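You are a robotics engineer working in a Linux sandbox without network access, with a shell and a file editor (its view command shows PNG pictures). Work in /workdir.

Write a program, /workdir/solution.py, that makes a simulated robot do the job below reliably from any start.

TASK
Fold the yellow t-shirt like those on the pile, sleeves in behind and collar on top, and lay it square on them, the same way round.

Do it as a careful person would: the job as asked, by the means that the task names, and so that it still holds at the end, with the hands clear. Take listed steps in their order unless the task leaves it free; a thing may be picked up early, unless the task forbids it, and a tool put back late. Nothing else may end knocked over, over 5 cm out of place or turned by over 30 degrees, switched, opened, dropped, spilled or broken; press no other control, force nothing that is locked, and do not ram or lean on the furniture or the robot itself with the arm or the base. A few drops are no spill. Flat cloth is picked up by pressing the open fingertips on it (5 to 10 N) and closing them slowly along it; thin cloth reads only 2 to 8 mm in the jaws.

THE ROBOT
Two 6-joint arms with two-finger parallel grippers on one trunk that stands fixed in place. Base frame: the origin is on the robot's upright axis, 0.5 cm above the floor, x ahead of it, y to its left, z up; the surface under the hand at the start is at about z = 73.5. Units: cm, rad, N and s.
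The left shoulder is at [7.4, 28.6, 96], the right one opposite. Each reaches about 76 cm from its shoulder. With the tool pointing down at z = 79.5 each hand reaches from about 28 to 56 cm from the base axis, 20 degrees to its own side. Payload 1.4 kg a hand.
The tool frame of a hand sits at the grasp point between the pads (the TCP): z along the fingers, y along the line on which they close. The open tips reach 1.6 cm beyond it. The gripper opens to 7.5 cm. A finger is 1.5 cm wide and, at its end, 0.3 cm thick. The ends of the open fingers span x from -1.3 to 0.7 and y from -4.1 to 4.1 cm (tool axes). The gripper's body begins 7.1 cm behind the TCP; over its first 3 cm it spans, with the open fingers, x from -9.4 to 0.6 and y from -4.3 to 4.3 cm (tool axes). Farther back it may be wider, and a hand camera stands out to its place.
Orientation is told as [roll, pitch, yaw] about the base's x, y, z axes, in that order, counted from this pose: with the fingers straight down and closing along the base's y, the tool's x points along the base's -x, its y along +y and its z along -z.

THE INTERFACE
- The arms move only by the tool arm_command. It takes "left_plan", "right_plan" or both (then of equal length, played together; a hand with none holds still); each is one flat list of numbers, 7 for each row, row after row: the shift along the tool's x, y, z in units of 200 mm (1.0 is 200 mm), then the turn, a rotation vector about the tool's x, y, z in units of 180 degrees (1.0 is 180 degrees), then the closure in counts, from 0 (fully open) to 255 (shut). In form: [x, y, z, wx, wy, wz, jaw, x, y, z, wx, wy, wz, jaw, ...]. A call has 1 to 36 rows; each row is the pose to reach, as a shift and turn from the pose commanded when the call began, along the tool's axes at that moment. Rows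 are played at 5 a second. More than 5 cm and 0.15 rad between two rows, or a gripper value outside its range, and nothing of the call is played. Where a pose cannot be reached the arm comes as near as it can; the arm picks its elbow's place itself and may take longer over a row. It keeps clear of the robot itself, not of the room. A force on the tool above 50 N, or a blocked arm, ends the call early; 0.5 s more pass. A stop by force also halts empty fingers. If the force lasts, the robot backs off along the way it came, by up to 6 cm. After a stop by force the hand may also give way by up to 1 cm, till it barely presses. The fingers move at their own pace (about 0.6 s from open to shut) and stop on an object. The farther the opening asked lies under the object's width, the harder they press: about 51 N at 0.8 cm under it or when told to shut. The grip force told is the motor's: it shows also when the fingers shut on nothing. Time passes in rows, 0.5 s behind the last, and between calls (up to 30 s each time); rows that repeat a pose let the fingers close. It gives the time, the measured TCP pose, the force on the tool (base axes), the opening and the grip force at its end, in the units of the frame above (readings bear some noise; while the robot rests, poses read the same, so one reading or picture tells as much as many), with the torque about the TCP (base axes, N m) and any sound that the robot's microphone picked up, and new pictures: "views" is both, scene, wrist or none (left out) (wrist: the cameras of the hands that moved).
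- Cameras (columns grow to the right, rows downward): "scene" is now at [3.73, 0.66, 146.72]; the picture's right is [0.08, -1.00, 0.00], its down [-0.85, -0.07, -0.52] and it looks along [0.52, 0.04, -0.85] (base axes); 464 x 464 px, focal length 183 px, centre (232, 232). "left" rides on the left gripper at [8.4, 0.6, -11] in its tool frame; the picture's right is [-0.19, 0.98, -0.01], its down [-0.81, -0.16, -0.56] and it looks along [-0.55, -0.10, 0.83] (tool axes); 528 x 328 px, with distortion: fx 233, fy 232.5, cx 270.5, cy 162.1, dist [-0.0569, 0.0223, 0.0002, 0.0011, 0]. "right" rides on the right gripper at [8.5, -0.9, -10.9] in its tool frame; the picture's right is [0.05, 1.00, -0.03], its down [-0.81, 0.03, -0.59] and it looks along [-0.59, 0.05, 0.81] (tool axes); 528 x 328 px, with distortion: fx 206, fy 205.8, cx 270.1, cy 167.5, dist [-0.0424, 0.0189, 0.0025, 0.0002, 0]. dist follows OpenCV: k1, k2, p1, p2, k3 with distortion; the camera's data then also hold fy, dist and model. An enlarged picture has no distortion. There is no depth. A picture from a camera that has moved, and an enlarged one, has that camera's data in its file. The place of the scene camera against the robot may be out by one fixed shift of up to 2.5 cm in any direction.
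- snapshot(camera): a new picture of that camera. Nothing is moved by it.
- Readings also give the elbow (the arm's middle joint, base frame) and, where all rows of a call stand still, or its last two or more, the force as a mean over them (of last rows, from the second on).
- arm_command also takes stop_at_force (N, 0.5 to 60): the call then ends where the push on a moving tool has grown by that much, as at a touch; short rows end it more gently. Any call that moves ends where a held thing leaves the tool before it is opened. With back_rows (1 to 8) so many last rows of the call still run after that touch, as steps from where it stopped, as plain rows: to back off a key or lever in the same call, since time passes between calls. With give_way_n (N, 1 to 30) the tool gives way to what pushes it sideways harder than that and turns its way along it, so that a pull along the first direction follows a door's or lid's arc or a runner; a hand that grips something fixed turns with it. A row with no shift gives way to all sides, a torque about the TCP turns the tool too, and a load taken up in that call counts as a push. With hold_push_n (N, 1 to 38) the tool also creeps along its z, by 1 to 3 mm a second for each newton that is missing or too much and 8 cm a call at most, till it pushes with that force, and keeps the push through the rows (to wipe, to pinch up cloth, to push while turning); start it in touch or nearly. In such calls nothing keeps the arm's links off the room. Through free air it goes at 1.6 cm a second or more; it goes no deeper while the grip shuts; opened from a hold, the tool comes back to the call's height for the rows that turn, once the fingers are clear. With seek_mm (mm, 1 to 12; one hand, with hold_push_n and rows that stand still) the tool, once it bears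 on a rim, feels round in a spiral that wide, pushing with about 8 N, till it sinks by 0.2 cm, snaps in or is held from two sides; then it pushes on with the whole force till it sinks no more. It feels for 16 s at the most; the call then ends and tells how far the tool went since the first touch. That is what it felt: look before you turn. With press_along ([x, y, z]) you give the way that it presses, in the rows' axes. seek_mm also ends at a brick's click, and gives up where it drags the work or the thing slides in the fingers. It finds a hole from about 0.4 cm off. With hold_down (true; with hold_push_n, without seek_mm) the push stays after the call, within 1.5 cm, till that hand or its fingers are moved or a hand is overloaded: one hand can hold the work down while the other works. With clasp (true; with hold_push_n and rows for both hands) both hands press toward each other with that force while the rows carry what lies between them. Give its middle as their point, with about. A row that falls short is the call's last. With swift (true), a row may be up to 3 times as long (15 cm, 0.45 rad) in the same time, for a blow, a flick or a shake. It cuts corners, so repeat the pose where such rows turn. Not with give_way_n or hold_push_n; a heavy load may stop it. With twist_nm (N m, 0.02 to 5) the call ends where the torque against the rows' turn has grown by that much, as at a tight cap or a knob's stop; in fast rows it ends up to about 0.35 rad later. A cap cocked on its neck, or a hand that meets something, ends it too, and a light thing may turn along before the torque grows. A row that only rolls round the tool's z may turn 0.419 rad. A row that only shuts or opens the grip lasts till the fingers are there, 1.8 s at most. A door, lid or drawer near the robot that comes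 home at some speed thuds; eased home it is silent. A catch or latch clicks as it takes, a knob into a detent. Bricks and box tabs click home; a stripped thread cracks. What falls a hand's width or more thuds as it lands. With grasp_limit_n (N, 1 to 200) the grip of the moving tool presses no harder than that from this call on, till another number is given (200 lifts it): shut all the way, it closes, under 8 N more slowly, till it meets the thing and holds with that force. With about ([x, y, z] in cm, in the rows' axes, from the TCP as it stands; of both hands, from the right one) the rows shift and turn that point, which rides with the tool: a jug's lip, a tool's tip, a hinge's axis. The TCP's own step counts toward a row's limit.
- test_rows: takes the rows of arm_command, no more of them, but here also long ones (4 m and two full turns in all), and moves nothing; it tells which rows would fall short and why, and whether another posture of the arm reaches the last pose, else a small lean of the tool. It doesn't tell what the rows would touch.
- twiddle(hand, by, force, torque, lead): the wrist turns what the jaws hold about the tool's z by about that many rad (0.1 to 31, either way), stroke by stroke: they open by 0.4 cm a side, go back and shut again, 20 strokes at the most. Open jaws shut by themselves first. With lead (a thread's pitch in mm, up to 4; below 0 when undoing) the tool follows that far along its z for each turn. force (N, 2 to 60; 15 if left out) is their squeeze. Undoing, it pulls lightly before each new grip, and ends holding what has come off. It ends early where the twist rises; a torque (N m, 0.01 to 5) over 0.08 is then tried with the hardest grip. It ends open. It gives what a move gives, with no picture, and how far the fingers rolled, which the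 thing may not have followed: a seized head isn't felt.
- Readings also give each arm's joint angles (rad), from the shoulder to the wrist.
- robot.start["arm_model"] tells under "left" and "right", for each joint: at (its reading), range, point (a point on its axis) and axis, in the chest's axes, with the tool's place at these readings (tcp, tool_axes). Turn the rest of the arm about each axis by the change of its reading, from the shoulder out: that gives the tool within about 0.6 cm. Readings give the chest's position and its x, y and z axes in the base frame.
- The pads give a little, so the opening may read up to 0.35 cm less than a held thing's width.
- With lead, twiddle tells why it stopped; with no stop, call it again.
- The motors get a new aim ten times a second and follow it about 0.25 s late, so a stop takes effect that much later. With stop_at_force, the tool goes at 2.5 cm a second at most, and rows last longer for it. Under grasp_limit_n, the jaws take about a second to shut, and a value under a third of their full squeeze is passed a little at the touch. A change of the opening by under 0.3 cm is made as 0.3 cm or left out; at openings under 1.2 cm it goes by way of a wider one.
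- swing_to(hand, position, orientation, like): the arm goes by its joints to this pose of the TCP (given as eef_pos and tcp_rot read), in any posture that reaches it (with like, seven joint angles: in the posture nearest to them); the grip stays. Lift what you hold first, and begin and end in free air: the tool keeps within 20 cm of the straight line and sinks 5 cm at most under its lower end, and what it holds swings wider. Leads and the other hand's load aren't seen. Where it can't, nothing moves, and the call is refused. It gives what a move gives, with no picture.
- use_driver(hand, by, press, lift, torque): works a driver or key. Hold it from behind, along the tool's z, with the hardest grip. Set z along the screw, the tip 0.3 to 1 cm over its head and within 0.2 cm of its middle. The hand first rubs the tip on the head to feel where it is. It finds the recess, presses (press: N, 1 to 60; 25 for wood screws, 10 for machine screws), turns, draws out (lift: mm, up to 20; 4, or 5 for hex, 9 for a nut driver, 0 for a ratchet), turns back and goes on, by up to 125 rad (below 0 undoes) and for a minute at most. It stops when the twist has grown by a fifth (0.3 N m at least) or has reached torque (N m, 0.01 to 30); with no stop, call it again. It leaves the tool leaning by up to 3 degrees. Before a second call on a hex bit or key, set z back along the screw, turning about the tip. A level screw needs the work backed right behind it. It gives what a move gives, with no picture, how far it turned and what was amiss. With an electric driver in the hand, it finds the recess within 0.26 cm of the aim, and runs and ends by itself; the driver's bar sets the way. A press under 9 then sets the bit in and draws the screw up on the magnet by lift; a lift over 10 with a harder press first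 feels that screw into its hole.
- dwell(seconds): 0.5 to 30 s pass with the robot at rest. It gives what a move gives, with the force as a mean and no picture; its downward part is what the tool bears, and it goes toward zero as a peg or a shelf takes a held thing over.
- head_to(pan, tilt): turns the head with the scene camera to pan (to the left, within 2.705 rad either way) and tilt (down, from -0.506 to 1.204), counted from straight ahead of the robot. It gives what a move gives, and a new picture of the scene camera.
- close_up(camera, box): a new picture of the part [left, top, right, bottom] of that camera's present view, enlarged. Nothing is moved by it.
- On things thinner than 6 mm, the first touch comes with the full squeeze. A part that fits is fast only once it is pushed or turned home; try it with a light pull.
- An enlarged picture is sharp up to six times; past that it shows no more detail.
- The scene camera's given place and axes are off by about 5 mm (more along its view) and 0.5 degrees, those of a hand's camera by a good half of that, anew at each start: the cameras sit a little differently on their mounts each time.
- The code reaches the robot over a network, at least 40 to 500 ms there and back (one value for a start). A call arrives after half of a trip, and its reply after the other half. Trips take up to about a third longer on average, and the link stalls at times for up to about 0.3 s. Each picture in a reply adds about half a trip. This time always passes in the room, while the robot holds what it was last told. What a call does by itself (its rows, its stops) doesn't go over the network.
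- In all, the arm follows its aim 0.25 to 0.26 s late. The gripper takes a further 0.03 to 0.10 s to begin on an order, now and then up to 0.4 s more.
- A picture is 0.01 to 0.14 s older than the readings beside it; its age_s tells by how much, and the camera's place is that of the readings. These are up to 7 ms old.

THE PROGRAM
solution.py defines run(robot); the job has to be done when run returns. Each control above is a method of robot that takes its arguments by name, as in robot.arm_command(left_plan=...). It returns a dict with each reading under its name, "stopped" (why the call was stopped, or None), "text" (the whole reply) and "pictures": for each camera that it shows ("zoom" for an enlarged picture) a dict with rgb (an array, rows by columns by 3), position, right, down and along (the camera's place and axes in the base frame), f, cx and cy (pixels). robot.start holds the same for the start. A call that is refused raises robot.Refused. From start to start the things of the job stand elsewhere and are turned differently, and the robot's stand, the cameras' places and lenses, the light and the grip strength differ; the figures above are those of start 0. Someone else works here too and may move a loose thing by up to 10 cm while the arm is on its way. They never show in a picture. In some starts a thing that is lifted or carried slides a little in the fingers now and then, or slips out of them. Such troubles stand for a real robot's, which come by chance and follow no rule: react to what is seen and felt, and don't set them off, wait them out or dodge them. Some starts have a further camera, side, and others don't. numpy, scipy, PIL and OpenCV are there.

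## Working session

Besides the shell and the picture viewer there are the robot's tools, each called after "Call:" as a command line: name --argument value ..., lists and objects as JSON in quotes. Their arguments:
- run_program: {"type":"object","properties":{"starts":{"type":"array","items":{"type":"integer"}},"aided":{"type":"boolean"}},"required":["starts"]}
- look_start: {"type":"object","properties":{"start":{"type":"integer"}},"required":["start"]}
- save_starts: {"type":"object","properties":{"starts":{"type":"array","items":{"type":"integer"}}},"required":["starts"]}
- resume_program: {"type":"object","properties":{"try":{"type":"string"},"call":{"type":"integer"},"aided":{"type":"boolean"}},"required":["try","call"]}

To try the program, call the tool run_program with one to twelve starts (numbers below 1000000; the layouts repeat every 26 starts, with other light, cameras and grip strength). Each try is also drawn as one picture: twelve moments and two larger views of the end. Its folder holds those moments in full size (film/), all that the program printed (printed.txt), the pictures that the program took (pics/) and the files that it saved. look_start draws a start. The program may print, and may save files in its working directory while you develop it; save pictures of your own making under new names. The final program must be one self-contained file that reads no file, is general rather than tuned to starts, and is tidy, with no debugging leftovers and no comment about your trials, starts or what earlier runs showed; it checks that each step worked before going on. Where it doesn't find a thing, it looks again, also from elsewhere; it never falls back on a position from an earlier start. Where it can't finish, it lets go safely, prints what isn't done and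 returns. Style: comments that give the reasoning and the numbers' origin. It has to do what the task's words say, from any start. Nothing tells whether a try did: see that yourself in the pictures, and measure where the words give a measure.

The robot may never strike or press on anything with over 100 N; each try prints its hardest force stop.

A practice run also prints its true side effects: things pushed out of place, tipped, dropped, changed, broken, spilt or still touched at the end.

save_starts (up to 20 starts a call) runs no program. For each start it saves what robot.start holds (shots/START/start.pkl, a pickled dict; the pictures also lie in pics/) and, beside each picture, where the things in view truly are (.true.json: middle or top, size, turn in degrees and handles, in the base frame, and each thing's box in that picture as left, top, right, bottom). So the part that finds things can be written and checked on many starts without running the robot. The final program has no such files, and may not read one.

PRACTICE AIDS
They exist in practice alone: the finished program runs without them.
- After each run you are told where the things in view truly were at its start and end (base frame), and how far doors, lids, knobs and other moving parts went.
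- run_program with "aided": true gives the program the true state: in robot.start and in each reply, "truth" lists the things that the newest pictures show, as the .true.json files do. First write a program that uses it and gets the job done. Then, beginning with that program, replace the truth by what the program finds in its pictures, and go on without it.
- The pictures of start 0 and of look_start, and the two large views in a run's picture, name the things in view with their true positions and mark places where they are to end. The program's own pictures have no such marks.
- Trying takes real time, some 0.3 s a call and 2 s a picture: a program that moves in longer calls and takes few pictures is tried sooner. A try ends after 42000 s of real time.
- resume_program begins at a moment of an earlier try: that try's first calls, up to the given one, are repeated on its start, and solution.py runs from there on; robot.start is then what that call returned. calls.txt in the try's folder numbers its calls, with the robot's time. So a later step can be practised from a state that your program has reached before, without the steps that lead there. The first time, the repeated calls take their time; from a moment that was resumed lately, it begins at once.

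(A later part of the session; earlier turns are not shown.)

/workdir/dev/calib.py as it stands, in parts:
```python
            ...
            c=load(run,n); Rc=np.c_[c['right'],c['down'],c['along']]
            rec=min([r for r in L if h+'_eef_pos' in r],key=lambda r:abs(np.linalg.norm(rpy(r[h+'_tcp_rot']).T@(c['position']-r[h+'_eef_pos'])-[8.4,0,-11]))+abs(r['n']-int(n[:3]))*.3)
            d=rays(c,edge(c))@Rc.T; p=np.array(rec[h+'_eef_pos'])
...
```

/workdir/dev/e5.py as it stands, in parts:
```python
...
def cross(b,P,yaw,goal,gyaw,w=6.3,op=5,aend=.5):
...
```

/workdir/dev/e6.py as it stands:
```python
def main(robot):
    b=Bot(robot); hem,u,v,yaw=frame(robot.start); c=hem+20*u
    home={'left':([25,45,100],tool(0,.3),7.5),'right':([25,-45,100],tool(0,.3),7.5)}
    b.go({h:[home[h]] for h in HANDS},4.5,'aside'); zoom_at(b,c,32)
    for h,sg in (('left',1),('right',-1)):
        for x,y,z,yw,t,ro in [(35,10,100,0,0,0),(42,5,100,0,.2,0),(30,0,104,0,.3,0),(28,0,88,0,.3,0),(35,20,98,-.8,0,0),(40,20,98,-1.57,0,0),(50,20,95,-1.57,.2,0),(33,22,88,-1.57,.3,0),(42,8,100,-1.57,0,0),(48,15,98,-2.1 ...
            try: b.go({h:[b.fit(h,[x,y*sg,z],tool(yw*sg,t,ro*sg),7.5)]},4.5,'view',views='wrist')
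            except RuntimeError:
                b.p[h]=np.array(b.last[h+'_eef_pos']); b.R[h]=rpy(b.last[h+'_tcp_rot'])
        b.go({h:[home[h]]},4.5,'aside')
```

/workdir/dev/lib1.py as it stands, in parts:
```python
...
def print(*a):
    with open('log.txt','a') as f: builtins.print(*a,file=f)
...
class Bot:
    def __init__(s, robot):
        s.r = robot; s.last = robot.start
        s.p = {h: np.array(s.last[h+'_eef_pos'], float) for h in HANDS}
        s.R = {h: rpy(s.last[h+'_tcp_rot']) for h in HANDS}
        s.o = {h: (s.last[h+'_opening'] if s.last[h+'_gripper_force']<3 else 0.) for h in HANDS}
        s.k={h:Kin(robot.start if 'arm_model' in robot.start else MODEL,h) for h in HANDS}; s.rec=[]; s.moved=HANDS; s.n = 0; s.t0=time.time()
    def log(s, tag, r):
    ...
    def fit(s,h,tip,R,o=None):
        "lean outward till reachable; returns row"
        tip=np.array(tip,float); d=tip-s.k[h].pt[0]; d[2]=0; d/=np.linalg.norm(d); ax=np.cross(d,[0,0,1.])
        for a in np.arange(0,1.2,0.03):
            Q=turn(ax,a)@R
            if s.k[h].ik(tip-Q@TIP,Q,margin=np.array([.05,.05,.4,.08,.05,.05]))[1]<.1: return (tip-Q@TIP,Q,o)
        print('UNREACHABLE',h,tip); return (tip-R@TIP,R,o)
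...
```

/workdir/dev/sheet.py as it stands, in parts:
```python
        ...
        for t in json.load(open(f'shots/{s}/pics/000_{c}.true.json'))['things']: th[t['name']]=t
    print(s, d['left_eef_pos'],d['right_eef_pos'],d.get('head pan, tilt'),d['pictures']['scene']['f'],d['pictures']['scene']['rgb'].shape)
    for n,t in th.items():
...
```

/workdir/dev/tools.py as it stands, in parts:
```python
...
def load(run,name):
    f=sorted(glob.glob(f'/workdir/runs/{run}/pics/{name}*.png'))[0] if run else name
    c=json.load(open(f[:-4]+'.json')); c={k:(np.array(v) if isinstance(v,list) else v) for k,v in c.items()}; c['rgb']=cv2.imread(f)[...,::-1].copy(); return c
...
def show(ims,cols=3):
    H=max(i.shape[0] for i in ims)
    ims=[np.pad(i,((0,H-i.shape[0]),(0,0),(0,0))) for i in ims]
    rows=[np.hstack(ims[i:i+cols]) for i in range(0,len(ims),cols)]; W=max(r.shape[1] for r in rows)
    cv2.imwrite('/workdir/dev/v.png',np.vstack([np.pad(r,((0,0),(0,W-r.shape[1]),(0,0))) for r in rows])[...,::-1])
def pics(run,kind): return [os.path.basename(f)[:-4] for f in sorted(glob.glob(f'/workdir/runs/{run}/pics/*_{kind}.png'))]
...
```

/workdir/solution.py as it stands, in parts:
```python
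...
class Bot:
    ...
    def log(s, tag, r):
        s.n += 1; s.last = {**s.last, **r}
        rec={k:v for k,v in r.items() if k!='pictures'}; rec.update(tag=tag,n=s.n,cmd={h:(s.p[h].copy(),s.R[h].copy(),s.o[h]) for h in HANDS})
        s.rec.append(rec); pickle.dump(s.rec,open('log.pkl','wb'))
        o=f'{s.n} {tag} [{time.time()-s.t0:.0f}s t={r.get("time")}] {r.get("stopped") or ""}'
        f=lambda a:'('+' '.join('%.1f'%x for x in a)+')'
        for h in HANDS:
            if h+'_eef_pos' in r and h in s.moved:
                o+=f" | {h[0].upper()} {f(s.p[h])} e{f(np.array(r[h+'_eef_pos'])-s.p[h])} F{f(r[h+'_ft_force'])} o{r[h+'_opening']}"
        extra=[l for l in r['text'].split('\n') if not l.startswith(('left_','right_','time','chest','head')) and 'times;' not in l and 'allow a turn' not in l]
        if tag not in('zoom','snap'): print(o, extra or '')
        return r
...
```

View /workdir/dev/v.png

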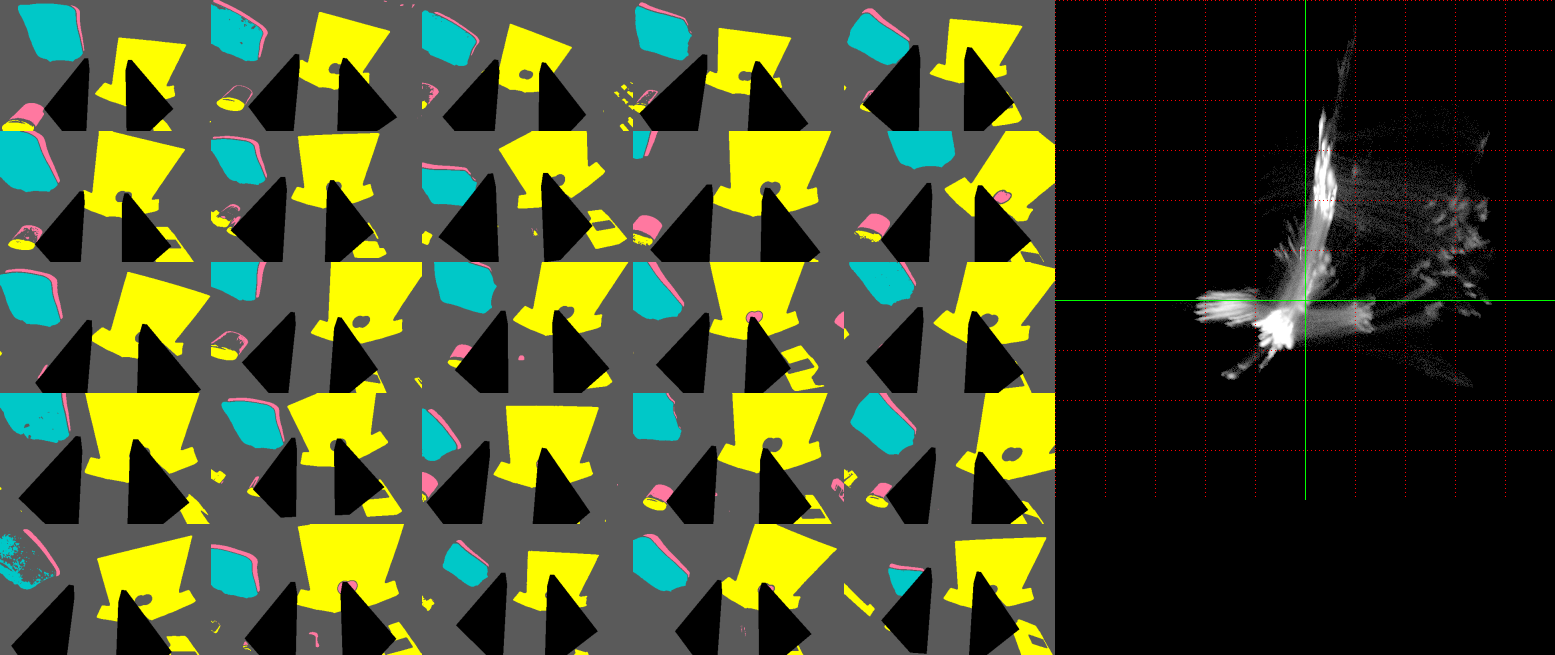

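```bash
cd /workdir/dev; mkdir -p old; mv e1.py e2.py e3.py e4.py e4b.py e5.py e6.py lib1.py sheet* reach.py r.txt old/; cat > s1.py <<'EOF'
"""Fold the yellow t-shirt like those on the pile and lay it on them.

Lengths are in cm, angles in rad, forces in N.  Places on the shirt are (u, v):
u from the hem toward the collar, v to the left of that direction.
"""
import cv2
import numpy as np
from scipy import ndimage

HANDS = ('left', 'right')
SIDE = {'left': 1, 'right': -1}
UP = np.array([0., 0., 1.])
TIP = np.array([-.3, 0., 1.6])  # the middle between the fingertips, in the tool's axes
OPEN = 7.5


class Failed(Exception):
    """A step did not work and could not be made good."""


# ---------------------------------------------------------------- geometry

def rot(vector):
    return cv2.Rodrigues(np.asarray(vector, float))[0]


def rotvec(matrix):
    return cv2.Rodrigues(matrix)[0].ravel()


def wrap(angle):
    return (angle + np.pi) % (2 * np.pi) - np.pi


def tool(yaw, tilt=0., roll=0.):
    """The tool's axes; a positive tilt leans the fingertips toward the yaw's direction."""
    return rot([0, 0, yaw]) @ rot([0, -tilt, 0]) @ rot([roll, 0, 0]) @ np.diag([-1., 1., -1.])


def read_pose(reading, hand):
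    roll, pitch, yaw = reading[hand + '_tcp_rot']
    return np.array(reading[hand + '_eef_pos'], float), tool(yaw, -pitch, roll)


class Frame:
    """A level frame: its origin, and the direction of its u axis."""

    def __init__(self, origin, yaw):
        self.origin, self.yaw = np.array(origin, float), yaw
        self.axes = rot(UP * yaw)
        self.u, self.v = self.axes[:, 0], self.axes[:, 1]

    def at(self, u, v=0., z=0.):
        return self.origin + self.axes @ [u, v, z]

    def local(self, points):
        return (points - self.origin) @ self.axes

    def toward(self, other, part):
        return Frame(self.origin + part * (other.origin - self.origin), self.yaw + part * wrap(other.yaw - self.yaw))


# ---------------------------------------------------------------- the arms

class Arm:
    """One arm's kinematics, with what calibration finds wrong in its readings."""

    STIFFNESS = 100. * np.array([80, 80, 80, 20, 10, 10])  # N cm/rad: a push's force over the joints' lag
    # Kept off the joints' stops; the elbow farther, as a straight arm cannot press or give way.
    MARGIN = np.array([.05, .05, .35, .06, .05, .06])

    def __init__(self, start, hand):
        model = start['arm_model'][hand]
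        self.hand = hand
        self.real = [i for i, (low, high) in enumerate(model['range']) if high > low]
        self.home, self.range, points, axes = (np.array(model[key], float)[self.real]
                                               for key in ('at', 'range', 'point', 'axis'))
        chest, turn = np.array(start['chest position']), np.array(start['chest axes'])
        self.points = points @ turn + chest
        self.axes = axes @ turn / np.linalg.norm(axes, axis=1)[:, None]
        self.tcp = np.array(model['tcp']) @ turn + chest
        self.tool_axes = rot(rotvec((np.array(model['tool_axes']) @ turn).T @ tool(0))) @ tool(0)
        self.error = np.zeros(15)  # the joints' zeros (6), the base's shift (3), the camera's shift and turn (6)
        self.aim = (*read_pose(start, hand), start[hand + '_opening'])  # rows count from the last command
        self.guess = self.angles(start)

    def angles(self, reading):
        return np.array(reading[self.hand + '_joint angles'])[self.real]

    def chain(self, angles):
        """The TCP, the tool's axes and the Jacobian at the fingertips."""
        turn, shift, points, axes = np.eye(3), np.zeros(3), [], []
        for point, axis, angle in zip(self.points, self.axes, angles - self.home):
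            points.append(turn @ point + shift)
            axes.append(turn @ axis)
            turn = turn @ rot(axis * angle)
            shift = points[-1] - turn @ point
        tcp, turn, axes = turn @ self.tcp + shift, turn @ self.tool_axes, np.array(axes)
        return tcp, turn, np.hstack([np.cross(axes, tcp + turn @ TIP - points), axes]).T

    def fingertips(self, angles):
        """Where the fingertips truly are at these readings, and the tool's true axes."""
        tcp, turn, _ = self.chain(angles + self.error[:6])
        return tcp + turn @ TIP + self.error[6:9], turn

    def solve(self, tip, turn, press=0.):
        """Joint readings that put the fingertips at `tip`, leaning the tool only as far as reach demands."""
        zero = self.error[:6]
        low = self.range[:, 0] + np.maximum(zero, 0) + self.MARGIN  # the stops bind readings and true angles alike
        high = self.range[:, 1] + np.minimum(zero, 0) - self.MARGIN
        # Tilt about the closing line comes cheapest, since it leaves both fingertips at one height.
        weight = np.eye(6)
        weight[3:, 3:] = 4 * np.eye(3) - 2.5 * np.outer(turn[:, 1], turn[:, 1])
        angles = np.clip(self.guess + zero, low, high)
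        for _ in range(50):
            tcp, now, jacobian = self.chain(angles)
            miss = np.r_[tip - tcp - now @ TIP - self.error[6:9], rotvec(turn @ now.T)]
            free = np.ones(6, bool)
            for _ in range(4):
                part = weight @ jacobian * free
                step = np.linalg.solve(part.T @ part + .05 * np.eye(6), part.T @ weight @ miss)
                stuck = (angles <= low) & (step < 0) | (angles >= high) & (step > 0)
                if not stuck.any():
                    break
                free &= ~stuck
            size = np.abs(step).max()
            angles = np.clip(angles + step * min(1, .3 / (size + 1e-9)), low, high)
            if size < 2e-3:
                break
        if np.linalg.norm(miss[:3]) > 1.5:
            raise Failed(f'the {self.hand} hand cannot reach {np.round(tip)}')
        self.guess = angles - zero
        return self.guess - press * jacobian[2] / self.STIFFNESS  # soft joints press by being aimed past the touch


class Hands:
    """Moves the fingertips in true (calibrated) coordinates."""

    def __init__(self, robot):
        self.robot = robot
        self.reading = dict(robot.start)
        self.arm = {hand: Arm(robot.start, hand) for hand in HANDS}

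    def where(self, hand):
        return self.arm[hand].fingertips(self.arm[hand].angles(self.reading))

    def gap(self, hand):
        return self.reading[hand + '_opening']

    def move(self, ways, pace=4., **options):
        """Follow, for each hand, as many (tip, axes, opening[, press]), at `pace` cm a row at the most."""
        rows = {hand: [self.arm[hand].aim] for hand in ways}
        for stage in zip(*ways.values()):
            legs = {}
            for hand, (tip, turn, opening, *press) in zip(ways, stage):
                tcp, turn, _ = self.arm[hand].chain(self.arm[hand].solve(tip, turn, *press))
                was = rows[hand][-1]
                legs[hand] = was, tcp - was[0], rotvec(was[1].T @ turn), opening - was[2]
            # A row may turn by 0.15 rad at the most.
            count = 1 + int(max(max(np.linalg.norm(leg[1]) / pace, np.linalg.norm(leg[2]) / .14)
                                for leg in legs.values()))
            for hand, (was, shift, turn, widen) in legs.items():
                rows[hand] += [(was[0] + shift * t, was[1] @ rot(turn * t), was[2] + widen * t)
                               for t in np.arange(1, count + 1) / count]
        for first in range(1, len(rows[hand]), 36):
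            self.play({hand: rows[hand][first:first + 36] for hand in ways}, options)

    def play(self, rows, options):
        plans = {}
        for hand in rows:
            origin, axes, _ = self.arm[hand].aim
            plans[hand + '_plan'] = [float(x) for tcp, turn, opening in rows[hand] for x in (
                *(tcp - origin) @ axes / 20, *rotvec(axes.T @ turn) / np.pi, np.clip(255 * (1 - opening / OPEN), 0, 255))]
        reply = self.robot.arm_command(**plans, **options)
        self.reading.update(reply)
        short = reply['stopped'] or ('out of reach' in reply['text'] and 'a pose was out of reach')
        for hand in rows:
            self.arm[hand].aim = (*read_pose(reply, hand), rows[hand][0][2]) if short else rows[hand][-1]
        if short:
            raise Failed(f'a move ended early: {short}')

    def look(self, hand):
        return View(self.robot.snapshot(camera=hand)['pictures'][hand], self.reading, self.arm[hand])


EOF
cat > s2.py <<'EOF'
# ---------------------------------------------------------------- seeing

def largest(mask):
    labels, count = ndimage.label(mask)
    return labels == 1 + np.bincount(labels.ravel(), minlength=2)[1:].argmax()


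class View:
    """A picture of a hand's camera, with its pixels sorted by colour."""

    def __init__(self, picture, reading, arm):
        self.arm, self.angles = arm, arm.angles(reading)
        tcp, turn = read_pose(reading, arm.hand)
        self.mount = ((np.array(picture['position']) - tcp) @ turn,
                      turn.T @ np.array([picture[key] for key in ('right', 'down', 'along')]).T)
        self.lens = np.array([[picture['f'], 0, picture['cx'] - .5],
                              [0, picture.get('fy', picture['f']), picture['cy'] - .5], [0, 0, 1]])
        self.distortion = np.array(picture.get('dist', np.zeros(5)), float)
        self.rgb = np.asarray(picture['rgb'])
        gripper = self.gripper(reading[arm.hand + '_opening'])
        self.clear = ndimage.binary_erosion(~gripper, iterations=9, border_value=1)
        # Ratios of the channels do not mind shade, and the grey gripper gives the colour cast.
        logs = np.log(cv2.GaussianBlur(self.rgb.astype(np.float32), (0, 0), .8) + 4)
        red, yellow = (x - np.median(x[gripper]) for x in (logs[..., 0] - logs[..., 1], logs[..., 1] - logs[..., 2]))
        core = largest((yellow > .3) & (red < .35) & self.clear)  # the shirt reads over 0.4, wood 0.2, the table below 0
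        level = np.median(yellow[core]) if core.any() else 1.
        self.yellow = (yellow > .52 * level) & (red < .35)
        self.printed = (red > .35) & (red + yellow > .45)  # the red print on the chest
        self.teal = (yellow - red > .18) & (red < -.2) & (yellow < .15)
        self.pink = (red - yellow > .2) & ~self.printed
        self.shade = logs[..., 1]

    def gripper(self, opening):
        """The pixels of the fingers and the gripper's body, from their stated measures."""
        finger = [(x, opening / 2 + y, z) for z, xs, ys in ((1.8, (-1.5, .9), (0, .5)), (-7.1, (-9.4, .9), (-.2, 2.6)))
                  for x in xs for y in ys]
        body = [(x, y, z) for x in (-9.4, .6) for y in (-6, 6) for z in (-6.4, -10)]
        mask = np.zeros(self.rgb.shape[:2], np.uint8)
        for corners in (np.array(finger), np.array(finger) * [1, -1, 1], np.array(body)):
            pixels, seen = self.pixels((corners - self.mount[0]) @ self.mount[1])
            cv2.fillConvexPoly(mask, cv2.convexHull(np.int32(pixels[seen])), 1)
        return mask > 0

    def pixels(self, points):
        """Pixels of points given in the camera's axes, and which of them the lens model covers."""
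        depth = np.maximum(points[..., 2], 1e-3)
        x, y = (np.clip(points[..., i] / depth, -3, 3) for i in (0, 1))
        r = x * x + y * y
        k1, k2, p1, p2, k3 = self.distortion
        gain = 1 + r * (k1 + r * (k2 + r * k3))
        bent = np.stack([x * gain + 2 * p1 * x * y + p2 * (r + 2 * x * x),
                         y * gain + 2 * p2 * x * y + p1 * (r + 2 * y * y)], -1)
        return bent @ self.lens[:2, :2] + self.lens[:2, 2], r < 3.5

    def rays(self, pixels):
        flat = cv2.undistortPoints(np.float64(pixels).reshape(-1, 1, 2), self.lens, self.distortion)[:, 0]
        return np.c_[flat, np.ones(len(flat))]

    def camera(self, error=None):
        """The camera's true place and axes."""
        error = self.arm.error if error is None else error
        tcp, turn, _ = self.arm.chain(self.angles + error[:6])
        return tcp + error[6:9] + turn @ (self.mount[0] + error[9:12]), turn @ rot(error[12:]) @ self.mount[1]

    def sample(self, layer, points):
        """What a layer of this picture shows at a grid of points; 0 outside the picture."""
        place, axes = self.camera()
        pixels, seen = self.pixels((points - place) @ axes)
        pixels[~seen] = -9
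        return cv2.remap(np.float32(layer), np.float32(pixels), None, cv2.INTER_LINEAR)

    def outline(self):
        """Rays to the shirt's edge, as far as the picture shows it."""
        shirt = largest(ndimage.binary_opening((self.yellow | self.printed) & self.clear, iterations=2))
        if shirt.sum() < 2000:
            return np.zeros((0, 3))
        edge = max(cv2.findContours(np.uint8(shirt), cv2.RETR_EXTERNAL, cv2.CHAIN_APPROX_NONE)[0], key=len)[::4, 0]
        edge = edge[ndimage.binary_erosion(self.clear, iterations=3)[edge[:, 1], edge[:, 0]]]
        return self.rays(edge) if len(edge) else np.zeros((0, 3))


def on_level(camera, rays, height):
    """Where a camera's rays meet a level plane, and at what depth."""
    rays = rays @ camera[1].T
    depth = (height - camera[0][2]) / np.minimum(rays[:, 2], -.1)
    return camera[0] + rays * depth[:, None], depth


class Cut:
    """The outline of a t-shirt that lies flat."""

    # Half of it, as measured in a picture from above: hem corner, armpit, the cuff's two ends, top of the armhole,
    # foot, tip and dip of the collar.  Calibration fits its size and every corner anew.
    HALF = np.array([(0, 15.2), (23.3, 15.3), (21.9, 19), (30.5, 24.3), (35.7, 15.5), (39.1, 6.9), (40.4, 5.2), (39.3, 2.3)])

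    def __init__(self, half=HALF):
        self.half = half
        self.corners = np.r_[half, half[::-1] * [1, -1]]
        self.length, self.side = half[-1, 0], half[:2, 1].mean()

    def outside(self, points):
        """How far points (u, v) lie outside the outline; negative inside."""
        edges = np.roll(self.corners, -1, 0) - self.corners
        off = points[:, None, :2] - self.corners
        off -= np.clip((off * edges).sum(2) / (edges * edges).sum(1), 0, 1)[..., None] * edges
        nearest = (off * off).sum(2).argmin(1)
        off, edge = off[np.arange(len(points)), nearest], edges[nearest]
        return np.hypot(*off.T) * np.sign(edge[:, 0] * off[:, 1] - edge[:, 1] * off[:, 0])

    def place(self, points, yaws):
        """The frame (origin mid-hem) in which this outline best fits the edge points, tried from several yaws."""
        fits = []
        for yaw in yaws:
            frame = Frame(Frame(np.percentile(points, (10, 90), axis=0).mean(0), yaw).at(-self.length / 2), yaw)
            for reach in (8, 8, 4, 4, 2, 2, 1, 1, .5, .5):
                local = frame.local(points)
                miss = self.outside(local)
                du, dv = ((self.outside(local + step) - miss) / .01 for step in np.eye(3)[:2] * .01)
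                trust = (1 + (miss / reach) ** 2) ** -.5 * (np.hypot(du, dv) < 1.1)
                slope = np.c_[du, dv, dv * local[:, 0] - du * local[:, 1]]
                u, v, turn = np.linalg.lstsq(slope * trust[:, None], miss * trust, rcond=None)[0]
                frame = Frame(frame.at(u, v), frame.yaw + turn)
            fits.append((np.minimum(np.abs(self.outside(frame.local(points))), 4).mean(), frame))
        return min(fits, key=lambda fit: fit[0])[1]


def adjust(views, height):
    """Fit both arms' errors and the flat shirt's place, height and cut to its outline in all the views.

    The readings come from the motors and can be 10 degrees and 3 cm out; one shirt seen from many postures shows by
    how much.  Returns the shirt's frame, its cut, and each view's median miss in pixels.
    """
    # What each unknown may be expected to be out by.  The wrist's joints are the loose ones; every view has some play.
    arm_spread = np.r_[[.02] * 3, .1, .06, .06, [2.5] * 3, [.25] * 3, [.005] * 3, 1.]
    shirt_spread = np.r_[20, 20, 1.5, .5, .05, [.3] * Cut.HALF.size]
    spread = np.r_[arm_spread, arm_spread, shirt_spread, [.005] * (6 * len(views))]
    shirt_part = 2 * len(arm_spread) + np.arange(len(shirt_spread))
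    outlines = [view.outline() for view in views]
    rough = np.concatenate([on_level(view.camera(), rays, height)[0] for view, rays in zip(views, outlines)])
    first = Cut().place(rough[::5], np.arange(0, 2 * np.pi, np.pi / 6))

    def shirt_of(x):
        return Frame(first.origin + x[:3], first.yaw + x[3]), Cut((Cut.HALF + x[5:].reshape(-1, 2)) * (1 + x[4]))

    def misses(view, rays, x):
        frame, cut = shirt_of(x[16:-6])
        points, depth = on_level(view.camera(x[:15] + np.r_[x[-6:], np.zeros(9)]), rays, frame.origin[2])
        return cut.outside(frame.local(points)) * view.lens[0, 0] / depth + x[15]  # x[15]: blur shifts the edge

    scaled = np.zeros(len(spread))
    for reach in (30, 20, 12, 8, 5, 3, 2, 1.5, 1, 1):  # pixels; what misses by more counts ever less
        normal, pull, left = 2 * np.eye(len(spread)), 2 * scaled, []
        for i, (view, rays) in enumerate(zip(views, outlines)):
            own = np.r_[16 * HANDS.index(view.arm.hand) + np.arange(16), shirt_part, shirt_part[-1] + 1 + 6 * i + np.arange(6)]
            x = (scaled * spread)[own]
            miss = misses(view, rays, x)
            slope = np.array([misses(view, rays, x + step) - miss for step in np.diag(spread[own] * 1e-5)]) / 1e-5
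            trust = (np.abs(slope).max(0) < 1e3) / (1 + (miss / reach) ** 2)
            normal[np.ix_(own, own)] += slope * trust @ slope.T
            pull[own] += slope * trust @ miss
            left.append(np.median(np.abs(miss)))
        scaled -= np.linalg.solve(normal, pull)
    found = scaled * spread
    for view in views:
        view.arm.error = found[16 * HANDS.index(view.arm.hand):][:15]
    return *shirt_of(found[shirt_part]), np.array(left)


EOF
cat > t.py <<'EOF'
import tools,pickle,time
exec(open('s1.py').read()+open('s2.py').read())
from calib import frame as tf
for s in (0,5,7,21):
    run=f'010_start{s}'; L=pickle.load(open(f'../runs/{run}/log.pkl','rb')); st=pickle.load(open(f'../shots/{s}/start.pkl','rb'))
    for sel in (range(15),[2,3,6,9,10,12]):
        A={h:Arm(st,h) for h in HANDS}; V=[]
        recs=[r for r in L if r['tag']=='view']
        for k,h in enumerate(HANDS):
            for i,n in enumerate(tools.pics(run,h)[1:]):
                if i in sel: V.append(View(tools.load(run,n),recs[15*k+i],A[h]))
        t=time.time(); f,c,left=adjust(V,73.5); hem,u,v=tf(L[1])
        print(s,'%.1fs'%(time.time()-t),f.origin-hem,np.degrees(wrap(f.yaw-np.arctan2(u[1],u[0]))).round(1),c.length.round(1),c.side.round(1),left.max().round(2))
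        for h in HANDS:
            a=A[h]; e=a.error.copy(); out=[]
            for P in ([30,10,75],[30,-10,75],[55,0,75]):
                a.error=e*0; q=a.solve(np.array(P,float),tool(0,.3)); a.error=e; out.append(f.local(a.fingertips(q)[0]))
            print('   ',np.degrees(e[:6]).round(1),e[6:12],*out)
EOF
python t.py
```

```text
0 3.8s [-2.05  0.41  0.3 ] -0.5 39.2 15.2 0.47
    [ 0.2  0.3 -0.2  1.5  0.9 -3. ] [-1.38  0.28  0.04  0.04 -0.18 -0.  ] [ 1.02 14.31  0.98] [ 1.71 -5.6   0.96] [26.1   4.91  0.86]
    [-0.1  0.  -2.1 12.3 -2.3 -1. ] [ 1.45 -0.32 -1.28  0.23  0.22 -0.03] [1.7  9.59 0.65] [ 1.5  -9.18  0.27] [25.34  1.62  0.33]
0 1.5s [-1.62  0.27  0.09] 0.7 39.5 15.3 0.35
    [-0.3 -0.   0.1  1.5  1.  -2.4] [-1.23  0.1  -0.1   0.11 -0.16  0.  ] [ 1.15 14.51  1.11] [ 1.66 -5.42  1.14] [26.19  4.73  1.08]
    [-0.6  0.5 -0.8 10.6 -2.3 -2.7] [ 1.27 -0.13 -0.56 -0.03  0.14  0.04] [1.49 9.33 0.77] [ 0.52 -9.48  0.64] [25.01  0.88  0.31]
5 3.7s [ 1.15  0.1  -0.45] -0.0 39.0 15.1 0.37
    [-0.2  0.  -0.2 -0.  -0.9 -1.8] [ 1.07  0.23 -0.36  0.2   0.02 -0.01] [6.51 5.92 1.14] [  8.68 -13.9    1.15] [32.48 -1.11  1.16]
    [ 0.   0.9 -0.3 -5.4  0.1  0.3] [-1.09 -0.19  0.22  0.09  0.15 -0.07] [5.3  7.52 1.37] [  8.18 -12.75   1.67] [32.06 -0.38  1.45]
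5 1.5s [ 1.03 -0.   -0.42] 0.0 38.8 15.0 0.34
    [ 0.2 -0.2  0.5 -0.5 -0.9 -1.4] [ 1.1   0.4  -0.26  0.17  0.05  0.06] [6.31 6.13 1.12] [  8.42 -13.72   1.11] [32.4  -1.25  1.12]
    [ 0.5  0.4  0.1 -5.4  0.3  0.6] [-1.12 -0.41  0.04  0.08  0.11  0.05] [5.11 7.49 1.4 ] [  8.06 -12.81   1.6 ] [31.93 -0.19  1.53]
7 3.6s [-0.14 -0.03 -0.63] 0.4 38.8 15.1 0.51
    [-0.8  0.3 -0.7  2.4 -2.1 -1.6] [ 0.44  0.19 -1.05  0.4   0.16 -0.  ] [ 9.81 13.39 -0.24] [ 2.56 -4.84 -0.22] [29.21 -5.06 -0.3 ]
    [-0.7 -0.1  0.4 -0.5 -1.9  3.8] [-0.41 -0.2  -0.8  -0.04 -0.43 -0.01] [ 9.43 13.11 -0.03] [ 1.75 -5.23 -0.01] [28.89 -5.76 -0.01]
7 1.5s [-0.13 -0.14 -0.75] 0.3 38.6 15.0 0.43
    [-0.6  0.6  0.   1.4 -2.1 -1.5] [ 0.28  0.4  -0.78  0.23 -0.01  0.07] [ 9.56 13.88 -0.2 ] [ 2.35 -4.4  -0.34] [29.03 -4.83 -0.5 ]
    [-0.5 -0.2  1.1 -1.  -1.9  3.9] [-0.25 -0.41 -0.75 -0.05 -0.44 -0.01] [ 9.23 12.94 -0.13] [ 1.5  -5.39 -0.04] [28.88 -5.71 -0.15]
21 4.1s [ 1.28 -0.2  -0.41] 0.3 39.1 15.2 0.43
    [-0.1  0.7 -0.7 -0.1  0.5 -1.3] [ 0.82  0.02 -0.06  0.43 -0.17 -0.2 ] [ 8.13 10.76  1.18] [ 6.24 -9.17  1.05] [31.95 -1.23  0.98]
    [ 0.1  0.4 -0.6 -4.6  0.9  1.4] [-0.85 -0.02 -0.32 -0.05  0.   -0.11] [ 7.57 12.76  1.23] [ 6.33 -7.72  1.36] [32.06 -0.44  1.38]
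21 1.6s [ 1.19 -0.18 -0.46] 0.1 38.8 15.1 0.35
    [ 0.4  0.6  0.4 -1.1  0.7 -1.2] [ 0.76  0.23  0.21  0.27 -0.17 -0.06] [ 7.69 11.09  1.22] [ 5.88 -8.92  0.99] [31.7  -1.31  0.87]
    [ 0.6  0.2 -0.1 -4.6  1.2  1.9] [-0.79 -0.24 -0.47 -0.13 -0.03  0.01] [ 7.27 12.62  1.14] [ 6.16 -7.89  1.23] [31.91 -0.18  1.3 ]
```

```bash
cd /workdir/dev
cat > mk.sh <<'EOF'
#!/bin/bash
cd /workdir/dev; cat s1.py s2.py s3.py dbg.py $* > ../solution.py; python -m py_compile ../solution.py
EOF
chmod +x mk.sh
cat > dbg.py <<'EOF'


# ======== development only
import pickle, time, traceback, builtins, os
np.set_printoptions(precision=1, suppress=True, linewidth=200)
def log(*a):
    with open('log.txt','a') as f: builtins.print(*a,file=f)
class Spy:
    def __init__(s,robot): s.r=robot; s.start=robot.start; s.Refused=robot.Refused; s.n=0; s.rec=[]; s.t0=time.time(); s.cam=robot.start.get('pictures',{}).get('scene')
    def __getattr__(s,name):
        def f(**kw):
            r=getattr(s.r,name)(**kw); s.n+=1
            tag='/'.join([x.name for x in traceback.extract_stack() if x.name not in('f','move','play')][-2:])
            s.rec.append({**{k:v for k,v in r.items() if k!='pictures'},'n':s.n,'tag':tag,'call':name,'kw':{k:v for k,v in kw.items() if 'plan' not in k}})
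            if name=='arm_command':
                o=f'{s.n} {tag} [{time.time()-s.t0:.0f}s t={r["time"]}] {r["stopped"] or ""}'
                for h in HANDS:
                    if h+'_plan' in kw:
                        a=JOB.arm[h]; p,R=a.fingertips(a.angles(r)); o+=f" |{h[0]} {p-UP*getattr(JOB,'table',0)} lean{np.degrees(np.arccos(-R[2,2])):.0f} lev{np.degrees(R[2,1]):.0f} F{np.array(r[h+'_ft_force'])} o{r[h+'_opening']}"
                log(o,[l for l in r['text'].split('\n') if not l.startswith(('left_','right_','time','chest','head')) and 'times;' not in l and 'allow a turn' not in l] or '')
            return r
        return f
def peek(job,name,P=(45,0),half=30):
    s=job.robot
    if 'head pan, tilt' not in job.reading: return
    if s.cam is None: s.cam=s.snapshot(camera='scene')['pictures']['scene']
    c=s.cam; d=np.array([*P[:2],job.table])-c['position']; z=d@c['along']; u,v=c['f']*(d@c['right'])/z+c['cx'],c['f']*(d@c['down'])/z+c['cy']; r=half*c['f']/z
    r=s.close_up(camera='scene',box=[int(max(0,u-r)),int(max(0,v-r)),int(min(464,u+r)),int(min(464,v+r))])
    keep(job,name,r['pictures']['zoom']['rgb'])
def keep(job,name,im): cv2.imwrite(f'd{job.robot.n:03d}_{name}.jpg',np.uint8(np.clip(im,0,255))[...,::-1])
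def mark(job,name):
    pickle.dump({'n':job.robot.n,'aim':{h:job.arm[h].aim for h in HANDS},'error':{h:job.arm[h].error for h in HANDS},'table':job.table,'half':job.cut.half},open(f'mark_{name}.pkl','wb')); log('MARK',name,job.robot.n)
def draw(job,name,plan,pts=()):
    num=0; den=1e-9
    for v in plan.views:
        w=(v.sample(v.clear,plan.points)>.99)/np.linalg.norm(plan.points-v.camera()[0],axis=2)**8*40.**8; num=num+v.sample(v.rgb,plan.points)*w[...,None]; den=den+w
    im=np.uint8(num/den[...,None]).copy()
    if hasattr(plan,'shirt'): cv2.drawContours(im,cv2.findContours(np.uint8(plan.shirt),cv2.RETR_EXTERNAL,cv2.CHAIN_APPROX_NONE)[0],-1,(255,255,255),1)
    for p in pts: cv2.drawMarker(im,tuple(int(round(x)) for x in ((plan.points[0,0]-p)/plan.CELL)[1::-1]),(255,0,0),0,7,1)
    keep(job,name,im)
def run(robot):
    global JOB,VAR
    spy=Spy(robot)
    VAR=STARTS.get(tuple(robot.start['left_eef_pos'][:2]),-1) if 'arm_model' in robot.start else -1
    try:
        JOB=Job(spy); JOB.work()
    except Exception as e:
        log(traceback.format_exc()); print('EXC',repr(e))
    pickle.dump(spy.rec,open('log.pkl','wb')); pickle.dump({k:v for k,v in robot.start.items() if k!='pictures'},open('start.pkl','wb'))
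EOF
python - <<'EOF' >> dbg.py
import pickle
print('STARTS=',{tuple(pickle.load(open(f'../shots/{s}/start.pkl','rb'))['left_eef_pos'][:2]):s for s in range(26)})
EOF
cat >> s2.py <<'EOF'
class Plan:
    """A level plane as several views show it, square by square."""

    CELL = .15

    def __init__(self, views, middle, half):
        steps = np.arange(half, -half, -self.CELL)
        self.views = views
        self.points = middle + np.dstack([*np.meshgrid(steps, steps, indexing='ij'), np.zeros((len(steps),) * 2)])
        self.clear = [view.sample(view.clear, self.points) > .99 for view in views]
        self.seen = np.any(self.clear, axis=0)

    def share(self, layer):
        """The mean of a layer over the views that show each square."""
        total = sum(view.sample(layer(view), self.points) * clear for view, clear in zip(self.views, self.clear))
        return total / np.maximum(np.sum(self.clear, axis=0), 1)

    def patch(self, layer, share=.7):
        """The largest patch on which the views agree; what stands above the plane falls elsewhere in each view."""
        return ndimage.binary_fill_holes(largest(ndimage.binary_opening(self.share(layer) > share, iterations=2)))

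    def edge(self, patch):
        return self.points[patch & ~ndimage.binary_erosion(patch) & ndimage.binary_erosion(self.seen, iterations=3)]


EOF
cat > s3.py <<'EOF'
# ---------------------------------------------------------------- the job

class Job(Hands):

    def calibrate(self):
        """Find the flat shirt, the table's height and the arms' errors."""
        self.table = 73.5
        for arm in self.arm.values():
            arm.MARGIN = Arm.MARGIN + [0, 0, 0, .2, 0, 0]
        views = []
        # x, y (to the hand's own side), height, yaw, tilt, roll
        tour = [(33, 20, 20, -.8, .2, 0), (42, 17, 20, -1.57, 0, 0), (54, 12, 17, -2, .1, 0), (48, -5, 14, -1.4, 0, 0), (44, -14, 15, .8, 0, 0),
                (32, -8, 13, .5, .2, 0), (31, 2, 22, 0, .3, 0), (44, 4, 18, 0, 0, 0), (34, 14, 14, 0, .1, -.4)]
        for hand, other in (HANDS, HANDS[::-1]):
            self.move({other: [self.aside(other)]}, 4.8)
            for x, y, z, yaw, tilt, roll in tour:
                s = SIDE[hand]
                self.move({hand: [(np.array([x, y * s, self.table + z]), tool(yaw * s, tilt, roll * s), OPEN)]}, 4.8)
                views.append(self.look(hand))
        views = [view for view in views if len(view.outline()) > 30]
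        shirt, self.cut, misses = adjust(views, self.table)
        self.table = shirt.origin[2] - .3
        for arm in self.arm.values():
            arm.MARGIN = Arm.MARGIN
            log(np.degrees(arm.error[:6]), arm.error[6:12])  #dbg
        log('SHIRT', shirt.origin, np.degrees(shirt.yaw), self.cut.length, self.cut.side, misses)  #dbg
        return shirt

    def aside(self, hand):
        return np.array([32, 34 * SIDE[hand], self.table + 24]), tool(-.6 * SIDE[hand], .2), OPEN

    def survey(self, middle):
        """Look at the shirt with both hands, from the sides and from the front."""
        middle = np.array([*middle[:2], self.table + .4])
        views = []
        for x, y, yaw, tilt in ((0, 15, -1.57, 0), (-12, 13, -.3, .15)):
            self.move({hand: [(middle + [x, y * SIDE[hand], 22], tool(yaw * SIDE[hand], tilt), OPEN)] for hand in HANDS}, 4.8)
            views += [self.look(hand) for hand in HANDS]
        plan = Plan(views, middle, 33)
        plan.shirt = plan.patch(lambda view: view.yellow | view.printed)
        return plan

    def set_down(self, spots, opening, force):
        """Press the open fingertips on each hand's spot (point, axes)."""
        self.move({hand: [(point + UP * 7, turn, opening)] for hand, (point, turn) in spots.items()}, 4.8)
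        self.move({hand: [(point + UP * 1.8, turn, opening)] for hand, (point, turn) in spots.items()}, 1.8)
        # Friction leaves the joints some millimetres short of their aim, as the readings show.
        spots = {hand: (point + (point - self.where(hand)[0]) * [.8, .8, 0], turn) for hand, (point, turn) in spots.items()}
        self.move({hand: [(*spot, opening), (*spot, opening, force)] for hand, spot in spots.items()}, 1)
        return spots

    def pinch(self, spots, opening=4.5, force=8.):
        spots = self.set_down(spots, opening, force)
        self.move({hand: [(*spot, max(gap, 0), force) for gap in np.arange(opening - .5, -1, -.5)] for hand, spot in spots.items()})
        for hand in spots: keep(self, 'pinch_' + hand, self.look(hand).rgb)  #dbg

    def slide(self, start, goal, places, force=3.):
        """Slide what lies in one frame to another under the open fingertips; places: hand -> (u, v, z)."""
        swing = wrap(goal.yaw - start.yaw)

        def pose(hand, part):
            half_way = start.toward(goal, .5).at(*places[hand]) - self.arm[hand].points[0]
            return start.toward(goal, part).at(*places[hand]), tool(np.arctan2(half_way[1], half_way[0]) + swing * (part - .5), .1)

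        self.set_down({hand: pose(hand, 0) for hand in places}, OPEN, force)
        self.move({hand: [(*pose(hand, part), OPEN, force) for part in np.linspace(0, 1, 17)[1:]] for hand in places}, 2.5)
        self.move({hand: [(pose(hand, 1)[0] + UP * z, pose(hand, 1)[1], OPEN) for z in (2, 9)] for hand in places})

    def work(self):
        shirt = self.calibrate()
        middle = Frame(shirt.at(20), shirt.yaw)
        goal = Frame([45, 2, middle.origin[2]], np.radians(85))
        self.slide(middle, goal, {'left': (8, 11, 0), 'right': (-10, -10, 0)})
        plan = self.survey(goal.origin)
        shirt = self.cut.place(plan.edge(plan.shirt)[::3], [goal.yaw])
        w = 8.7
        U = {'left': 33, 'right': 2.5}
        spots = {'left': (shirt.at(U['left'], w), tool(shirt.yaw - np.pi, .2)), 'right': (shirt.at(U['right'], w), tool(shirt.yaw, .2))}
        draw(self, 'turned', plan, [s[0] for s in spots.values()]); mark(self, 'turned')  #dbg
        self.pinch(spots, *[(4.5, 8), (6, 8), (3.5, 10)][VAR % 3])
        lay = Frame([58, -18, self.table], np.pi / 2)

        def path(way, pace=2.2):
            self.move({hand: [(lay.at(U[hand], back, z), rot(lay.u * -lean) @ tool(lay.yaw - np.pi * (hand == 'left'), .2), gap)
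                              for back, z, lean, gap in way] for hand in HANDS}, pace)
        b = lay.local(spots['left'][0])[1]
        self.move({hand: [(p + UP * 3, R, 0)] for hand, (p, R) in spots.items()}, 2)
        path([(b - 5, 15, .2, 0), (b - 5, 26, .5, 0), (22, 35, .7, 0), (27, 35, .7, 0)])
        peek(self, 'hang')  #dbg
        path([(26, 31, .6, 0), (19, 21, .4, 0), (9, 10, .3, 0), (3, 4, .3, 0), (0, 1.5, .3, 0)])
        path([(0, 1.5, .3, 2), (0, 1.7, .3, 3), (-1, 4, .3, 3.5), (-1, 10, .3, 4)])
        plan = self.survey([45, 2]); peek(self, 'laid')
        edge = plan.edge(plan.shirt)
        edge = edge[lay.local(edge)[:, 1] > 3]
        shirt = self.cut.place(edge[::3], [lay.yaw], Frame(lay.at(0, w, .3), lay.yaw))
        inset = [1.5, 3][VAR // 3 % 2]
        uv = {'left': (29.3, 23.3 - inset), 'right': (2, 15.2 - inset)}
        R0 = {hand: tool(shirt.yaw - np.pi * (hand == 'left'), .2) for hand in HANDS}
        spots = {hand: (shirt.at(*uv[hand]), R0[hand]) for hand in HANDS}
        draw(self, 'laid', plan, [s[0] for s in spots.values()] + [shirt.at(*c) for c in self.cut.corners]); mark(self, 'laid')  #dbg
        local = shirt.local(plan.points[plan.shirt])
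        far = np.percentile(local[:, 1], 1)
        line = far + 17.5 - .5
        log('far', far, 'line', line)
        self.pinch(spots, 4.5, 8)
        ways = {}
        for hand, (u, v) in uv.items():
            r = v - line
            ways[hand] = [(shirt.at(u, line + (r - 1.5 * np.sin(a)) * np.cos(a), (.7 * r - 1) * np.sin(a) + 1.5 * min(1, a)), rot(shirt.u * .12 * a) @ R0[hand], 0)
                          for a in np.linspace(0, np.pi, 9)[1:]]
            p, R, _ = ways[hand][-1]
        self.move(ways, 2)
        for hand in spots: keep(self, 'over_' + hand, self.look(hand).rgb)  #dbg
        self.move({hand: [(way[-1][0] - shirt.v * d + UP * z, way[-1][1], gap) for d, z, gap in ((0, .3, 1.5), (1, .6, 3), (4, 1, 3), (4, 9, 3))] for hand, way in ways.items()}, 2)
        plan = self.survey([48, 2]); peek(self, 'strip')
        draw(self, 'strip', plan); mark(self, 'strip')  #dbg
EOF
python - <<'EOF'
s=open('s2.py').read()
s=s.replace("def place(self, points, yaws):","def place(self, points, yaws, guess=None):").replace("frame = Frame(Frame(np.percentile","frame = guess or Frame(Frame(np.percentile")
open('s2.py','w').write(s)
EOF
./mk.sh; cat > t.py <<'EOF'
exec(open('../solution.py').read())
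st=pickle.load(open('../shots/0/start.pkl','rb')); a=Arm(st,'left'); a.MARGIN=Arm.MARGIN+[0,0,0,.2,0,0]
print(a.chain(a.angles(st))[:2],read_pose(st,'left'))
np.set_printoptions(precision=2)
for x,y,z,yaw,t,r in [(33, 20, 20, -.8, .2, 0), (42, 17, 20, -1.57, 0, 0), (54, 12, 17, -2, .1, 0), (48, -5, 14, -1.4, 0, 0), (44, -14, 15, .8, 0, 0),(32, -8, 13, .5, .2, 0), (31, 2, 22, 0, .3, 0), (44, 4, 18, 0, 0, 0), (34, 14, 14, 0, .1, -.4),(64,7,1,0,.2,0),(58,15,1,-1.57,.2,0),(31,15,35,-1.57,.2,.7)]:
    t0=time.time(); P=np.array([x,y,73.5+z]); q=a.solve(P,tool(yaw,t,r)); p,R=a.fingertips(q); print(q,p-P,np.degrees(rotvec(R@tool(yaw,t,r).T)),'%.0fms'%(1e3*(time.time()-t0)))
EOF
python t.py
```

```text
(array([26.8,  4.2, 94.8]), array([[-1.,  0., -0.],
       [ 0.,  1., -0.],
       [ 0., -0., -1.]])) (array([26.9,  4.3, 94.8]), array([[-1.,  0., -0.],
       [ 0.,  1., -0.],
       [ 0., -0., -1.]]))
[ 0.36  0.03  1.9   1.03  1.49 -0.43] [-0.  0. -0.] [-0. -0.  0.] 1ms
[ 0.43  0.46  1.37  1.28  1.53 -1.14] [-0.    0.   -0.01] [-2.79 -1.14 -0.02] 1ms
[ 0.43  0.86  0.86  1.28  1.55 -1.59] [-0.05  0.02 -0.05] [ 0.24 -9.96 -0.54] 1ms
[ 0.68  1.13  0.45  1.28  1.38 -0.69] [-0.02  0.02 -0.01] [-18.7   -5.6    0.39] 1ms
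[0.69 1.21 0.38 1.28 1.23 1.56] [ 0.16 -0.19 -0.11] [-24.81   1.4    1.5 ] 2ms
[0.96 0.79 1.1  1.23 1.77 1.46] [-0.  0. -0.] [-0. -0. -0.] 1ms
[0.87 0.3  1.5  1.14 1.8  0.85] [-0.  0. -0.] [-0.   -0.01 -0.  ] 1ms
[0.58 0.77 0.94 1.28 1.65 0.58] [-0.01  0.01 -0.01] [-0.97 -9.88 -0.06] 1ms
[0.28 0.19 2.03 0.71 1.22 0.3 ] [-0.  0. -0.] [-0. -0.  0.] 1ms
[0.41 1.45 0.38 0.81 1.75 0.36] [-0.03  0.01 -0.  ] [ -1.1  -18.86  -0.36] 2ms
[ 0.27  1.41  0.38  1.28  1.34 -1.3 ] [-0.06  0.02  0.03] [-2.47 -0.36 -0.9 ] 1ms
[ 0.89 -0.35  1.83  1.05  1.99 -0.74] [ 0.  0. -0.] [-0. -0. -0.] 2ms
```

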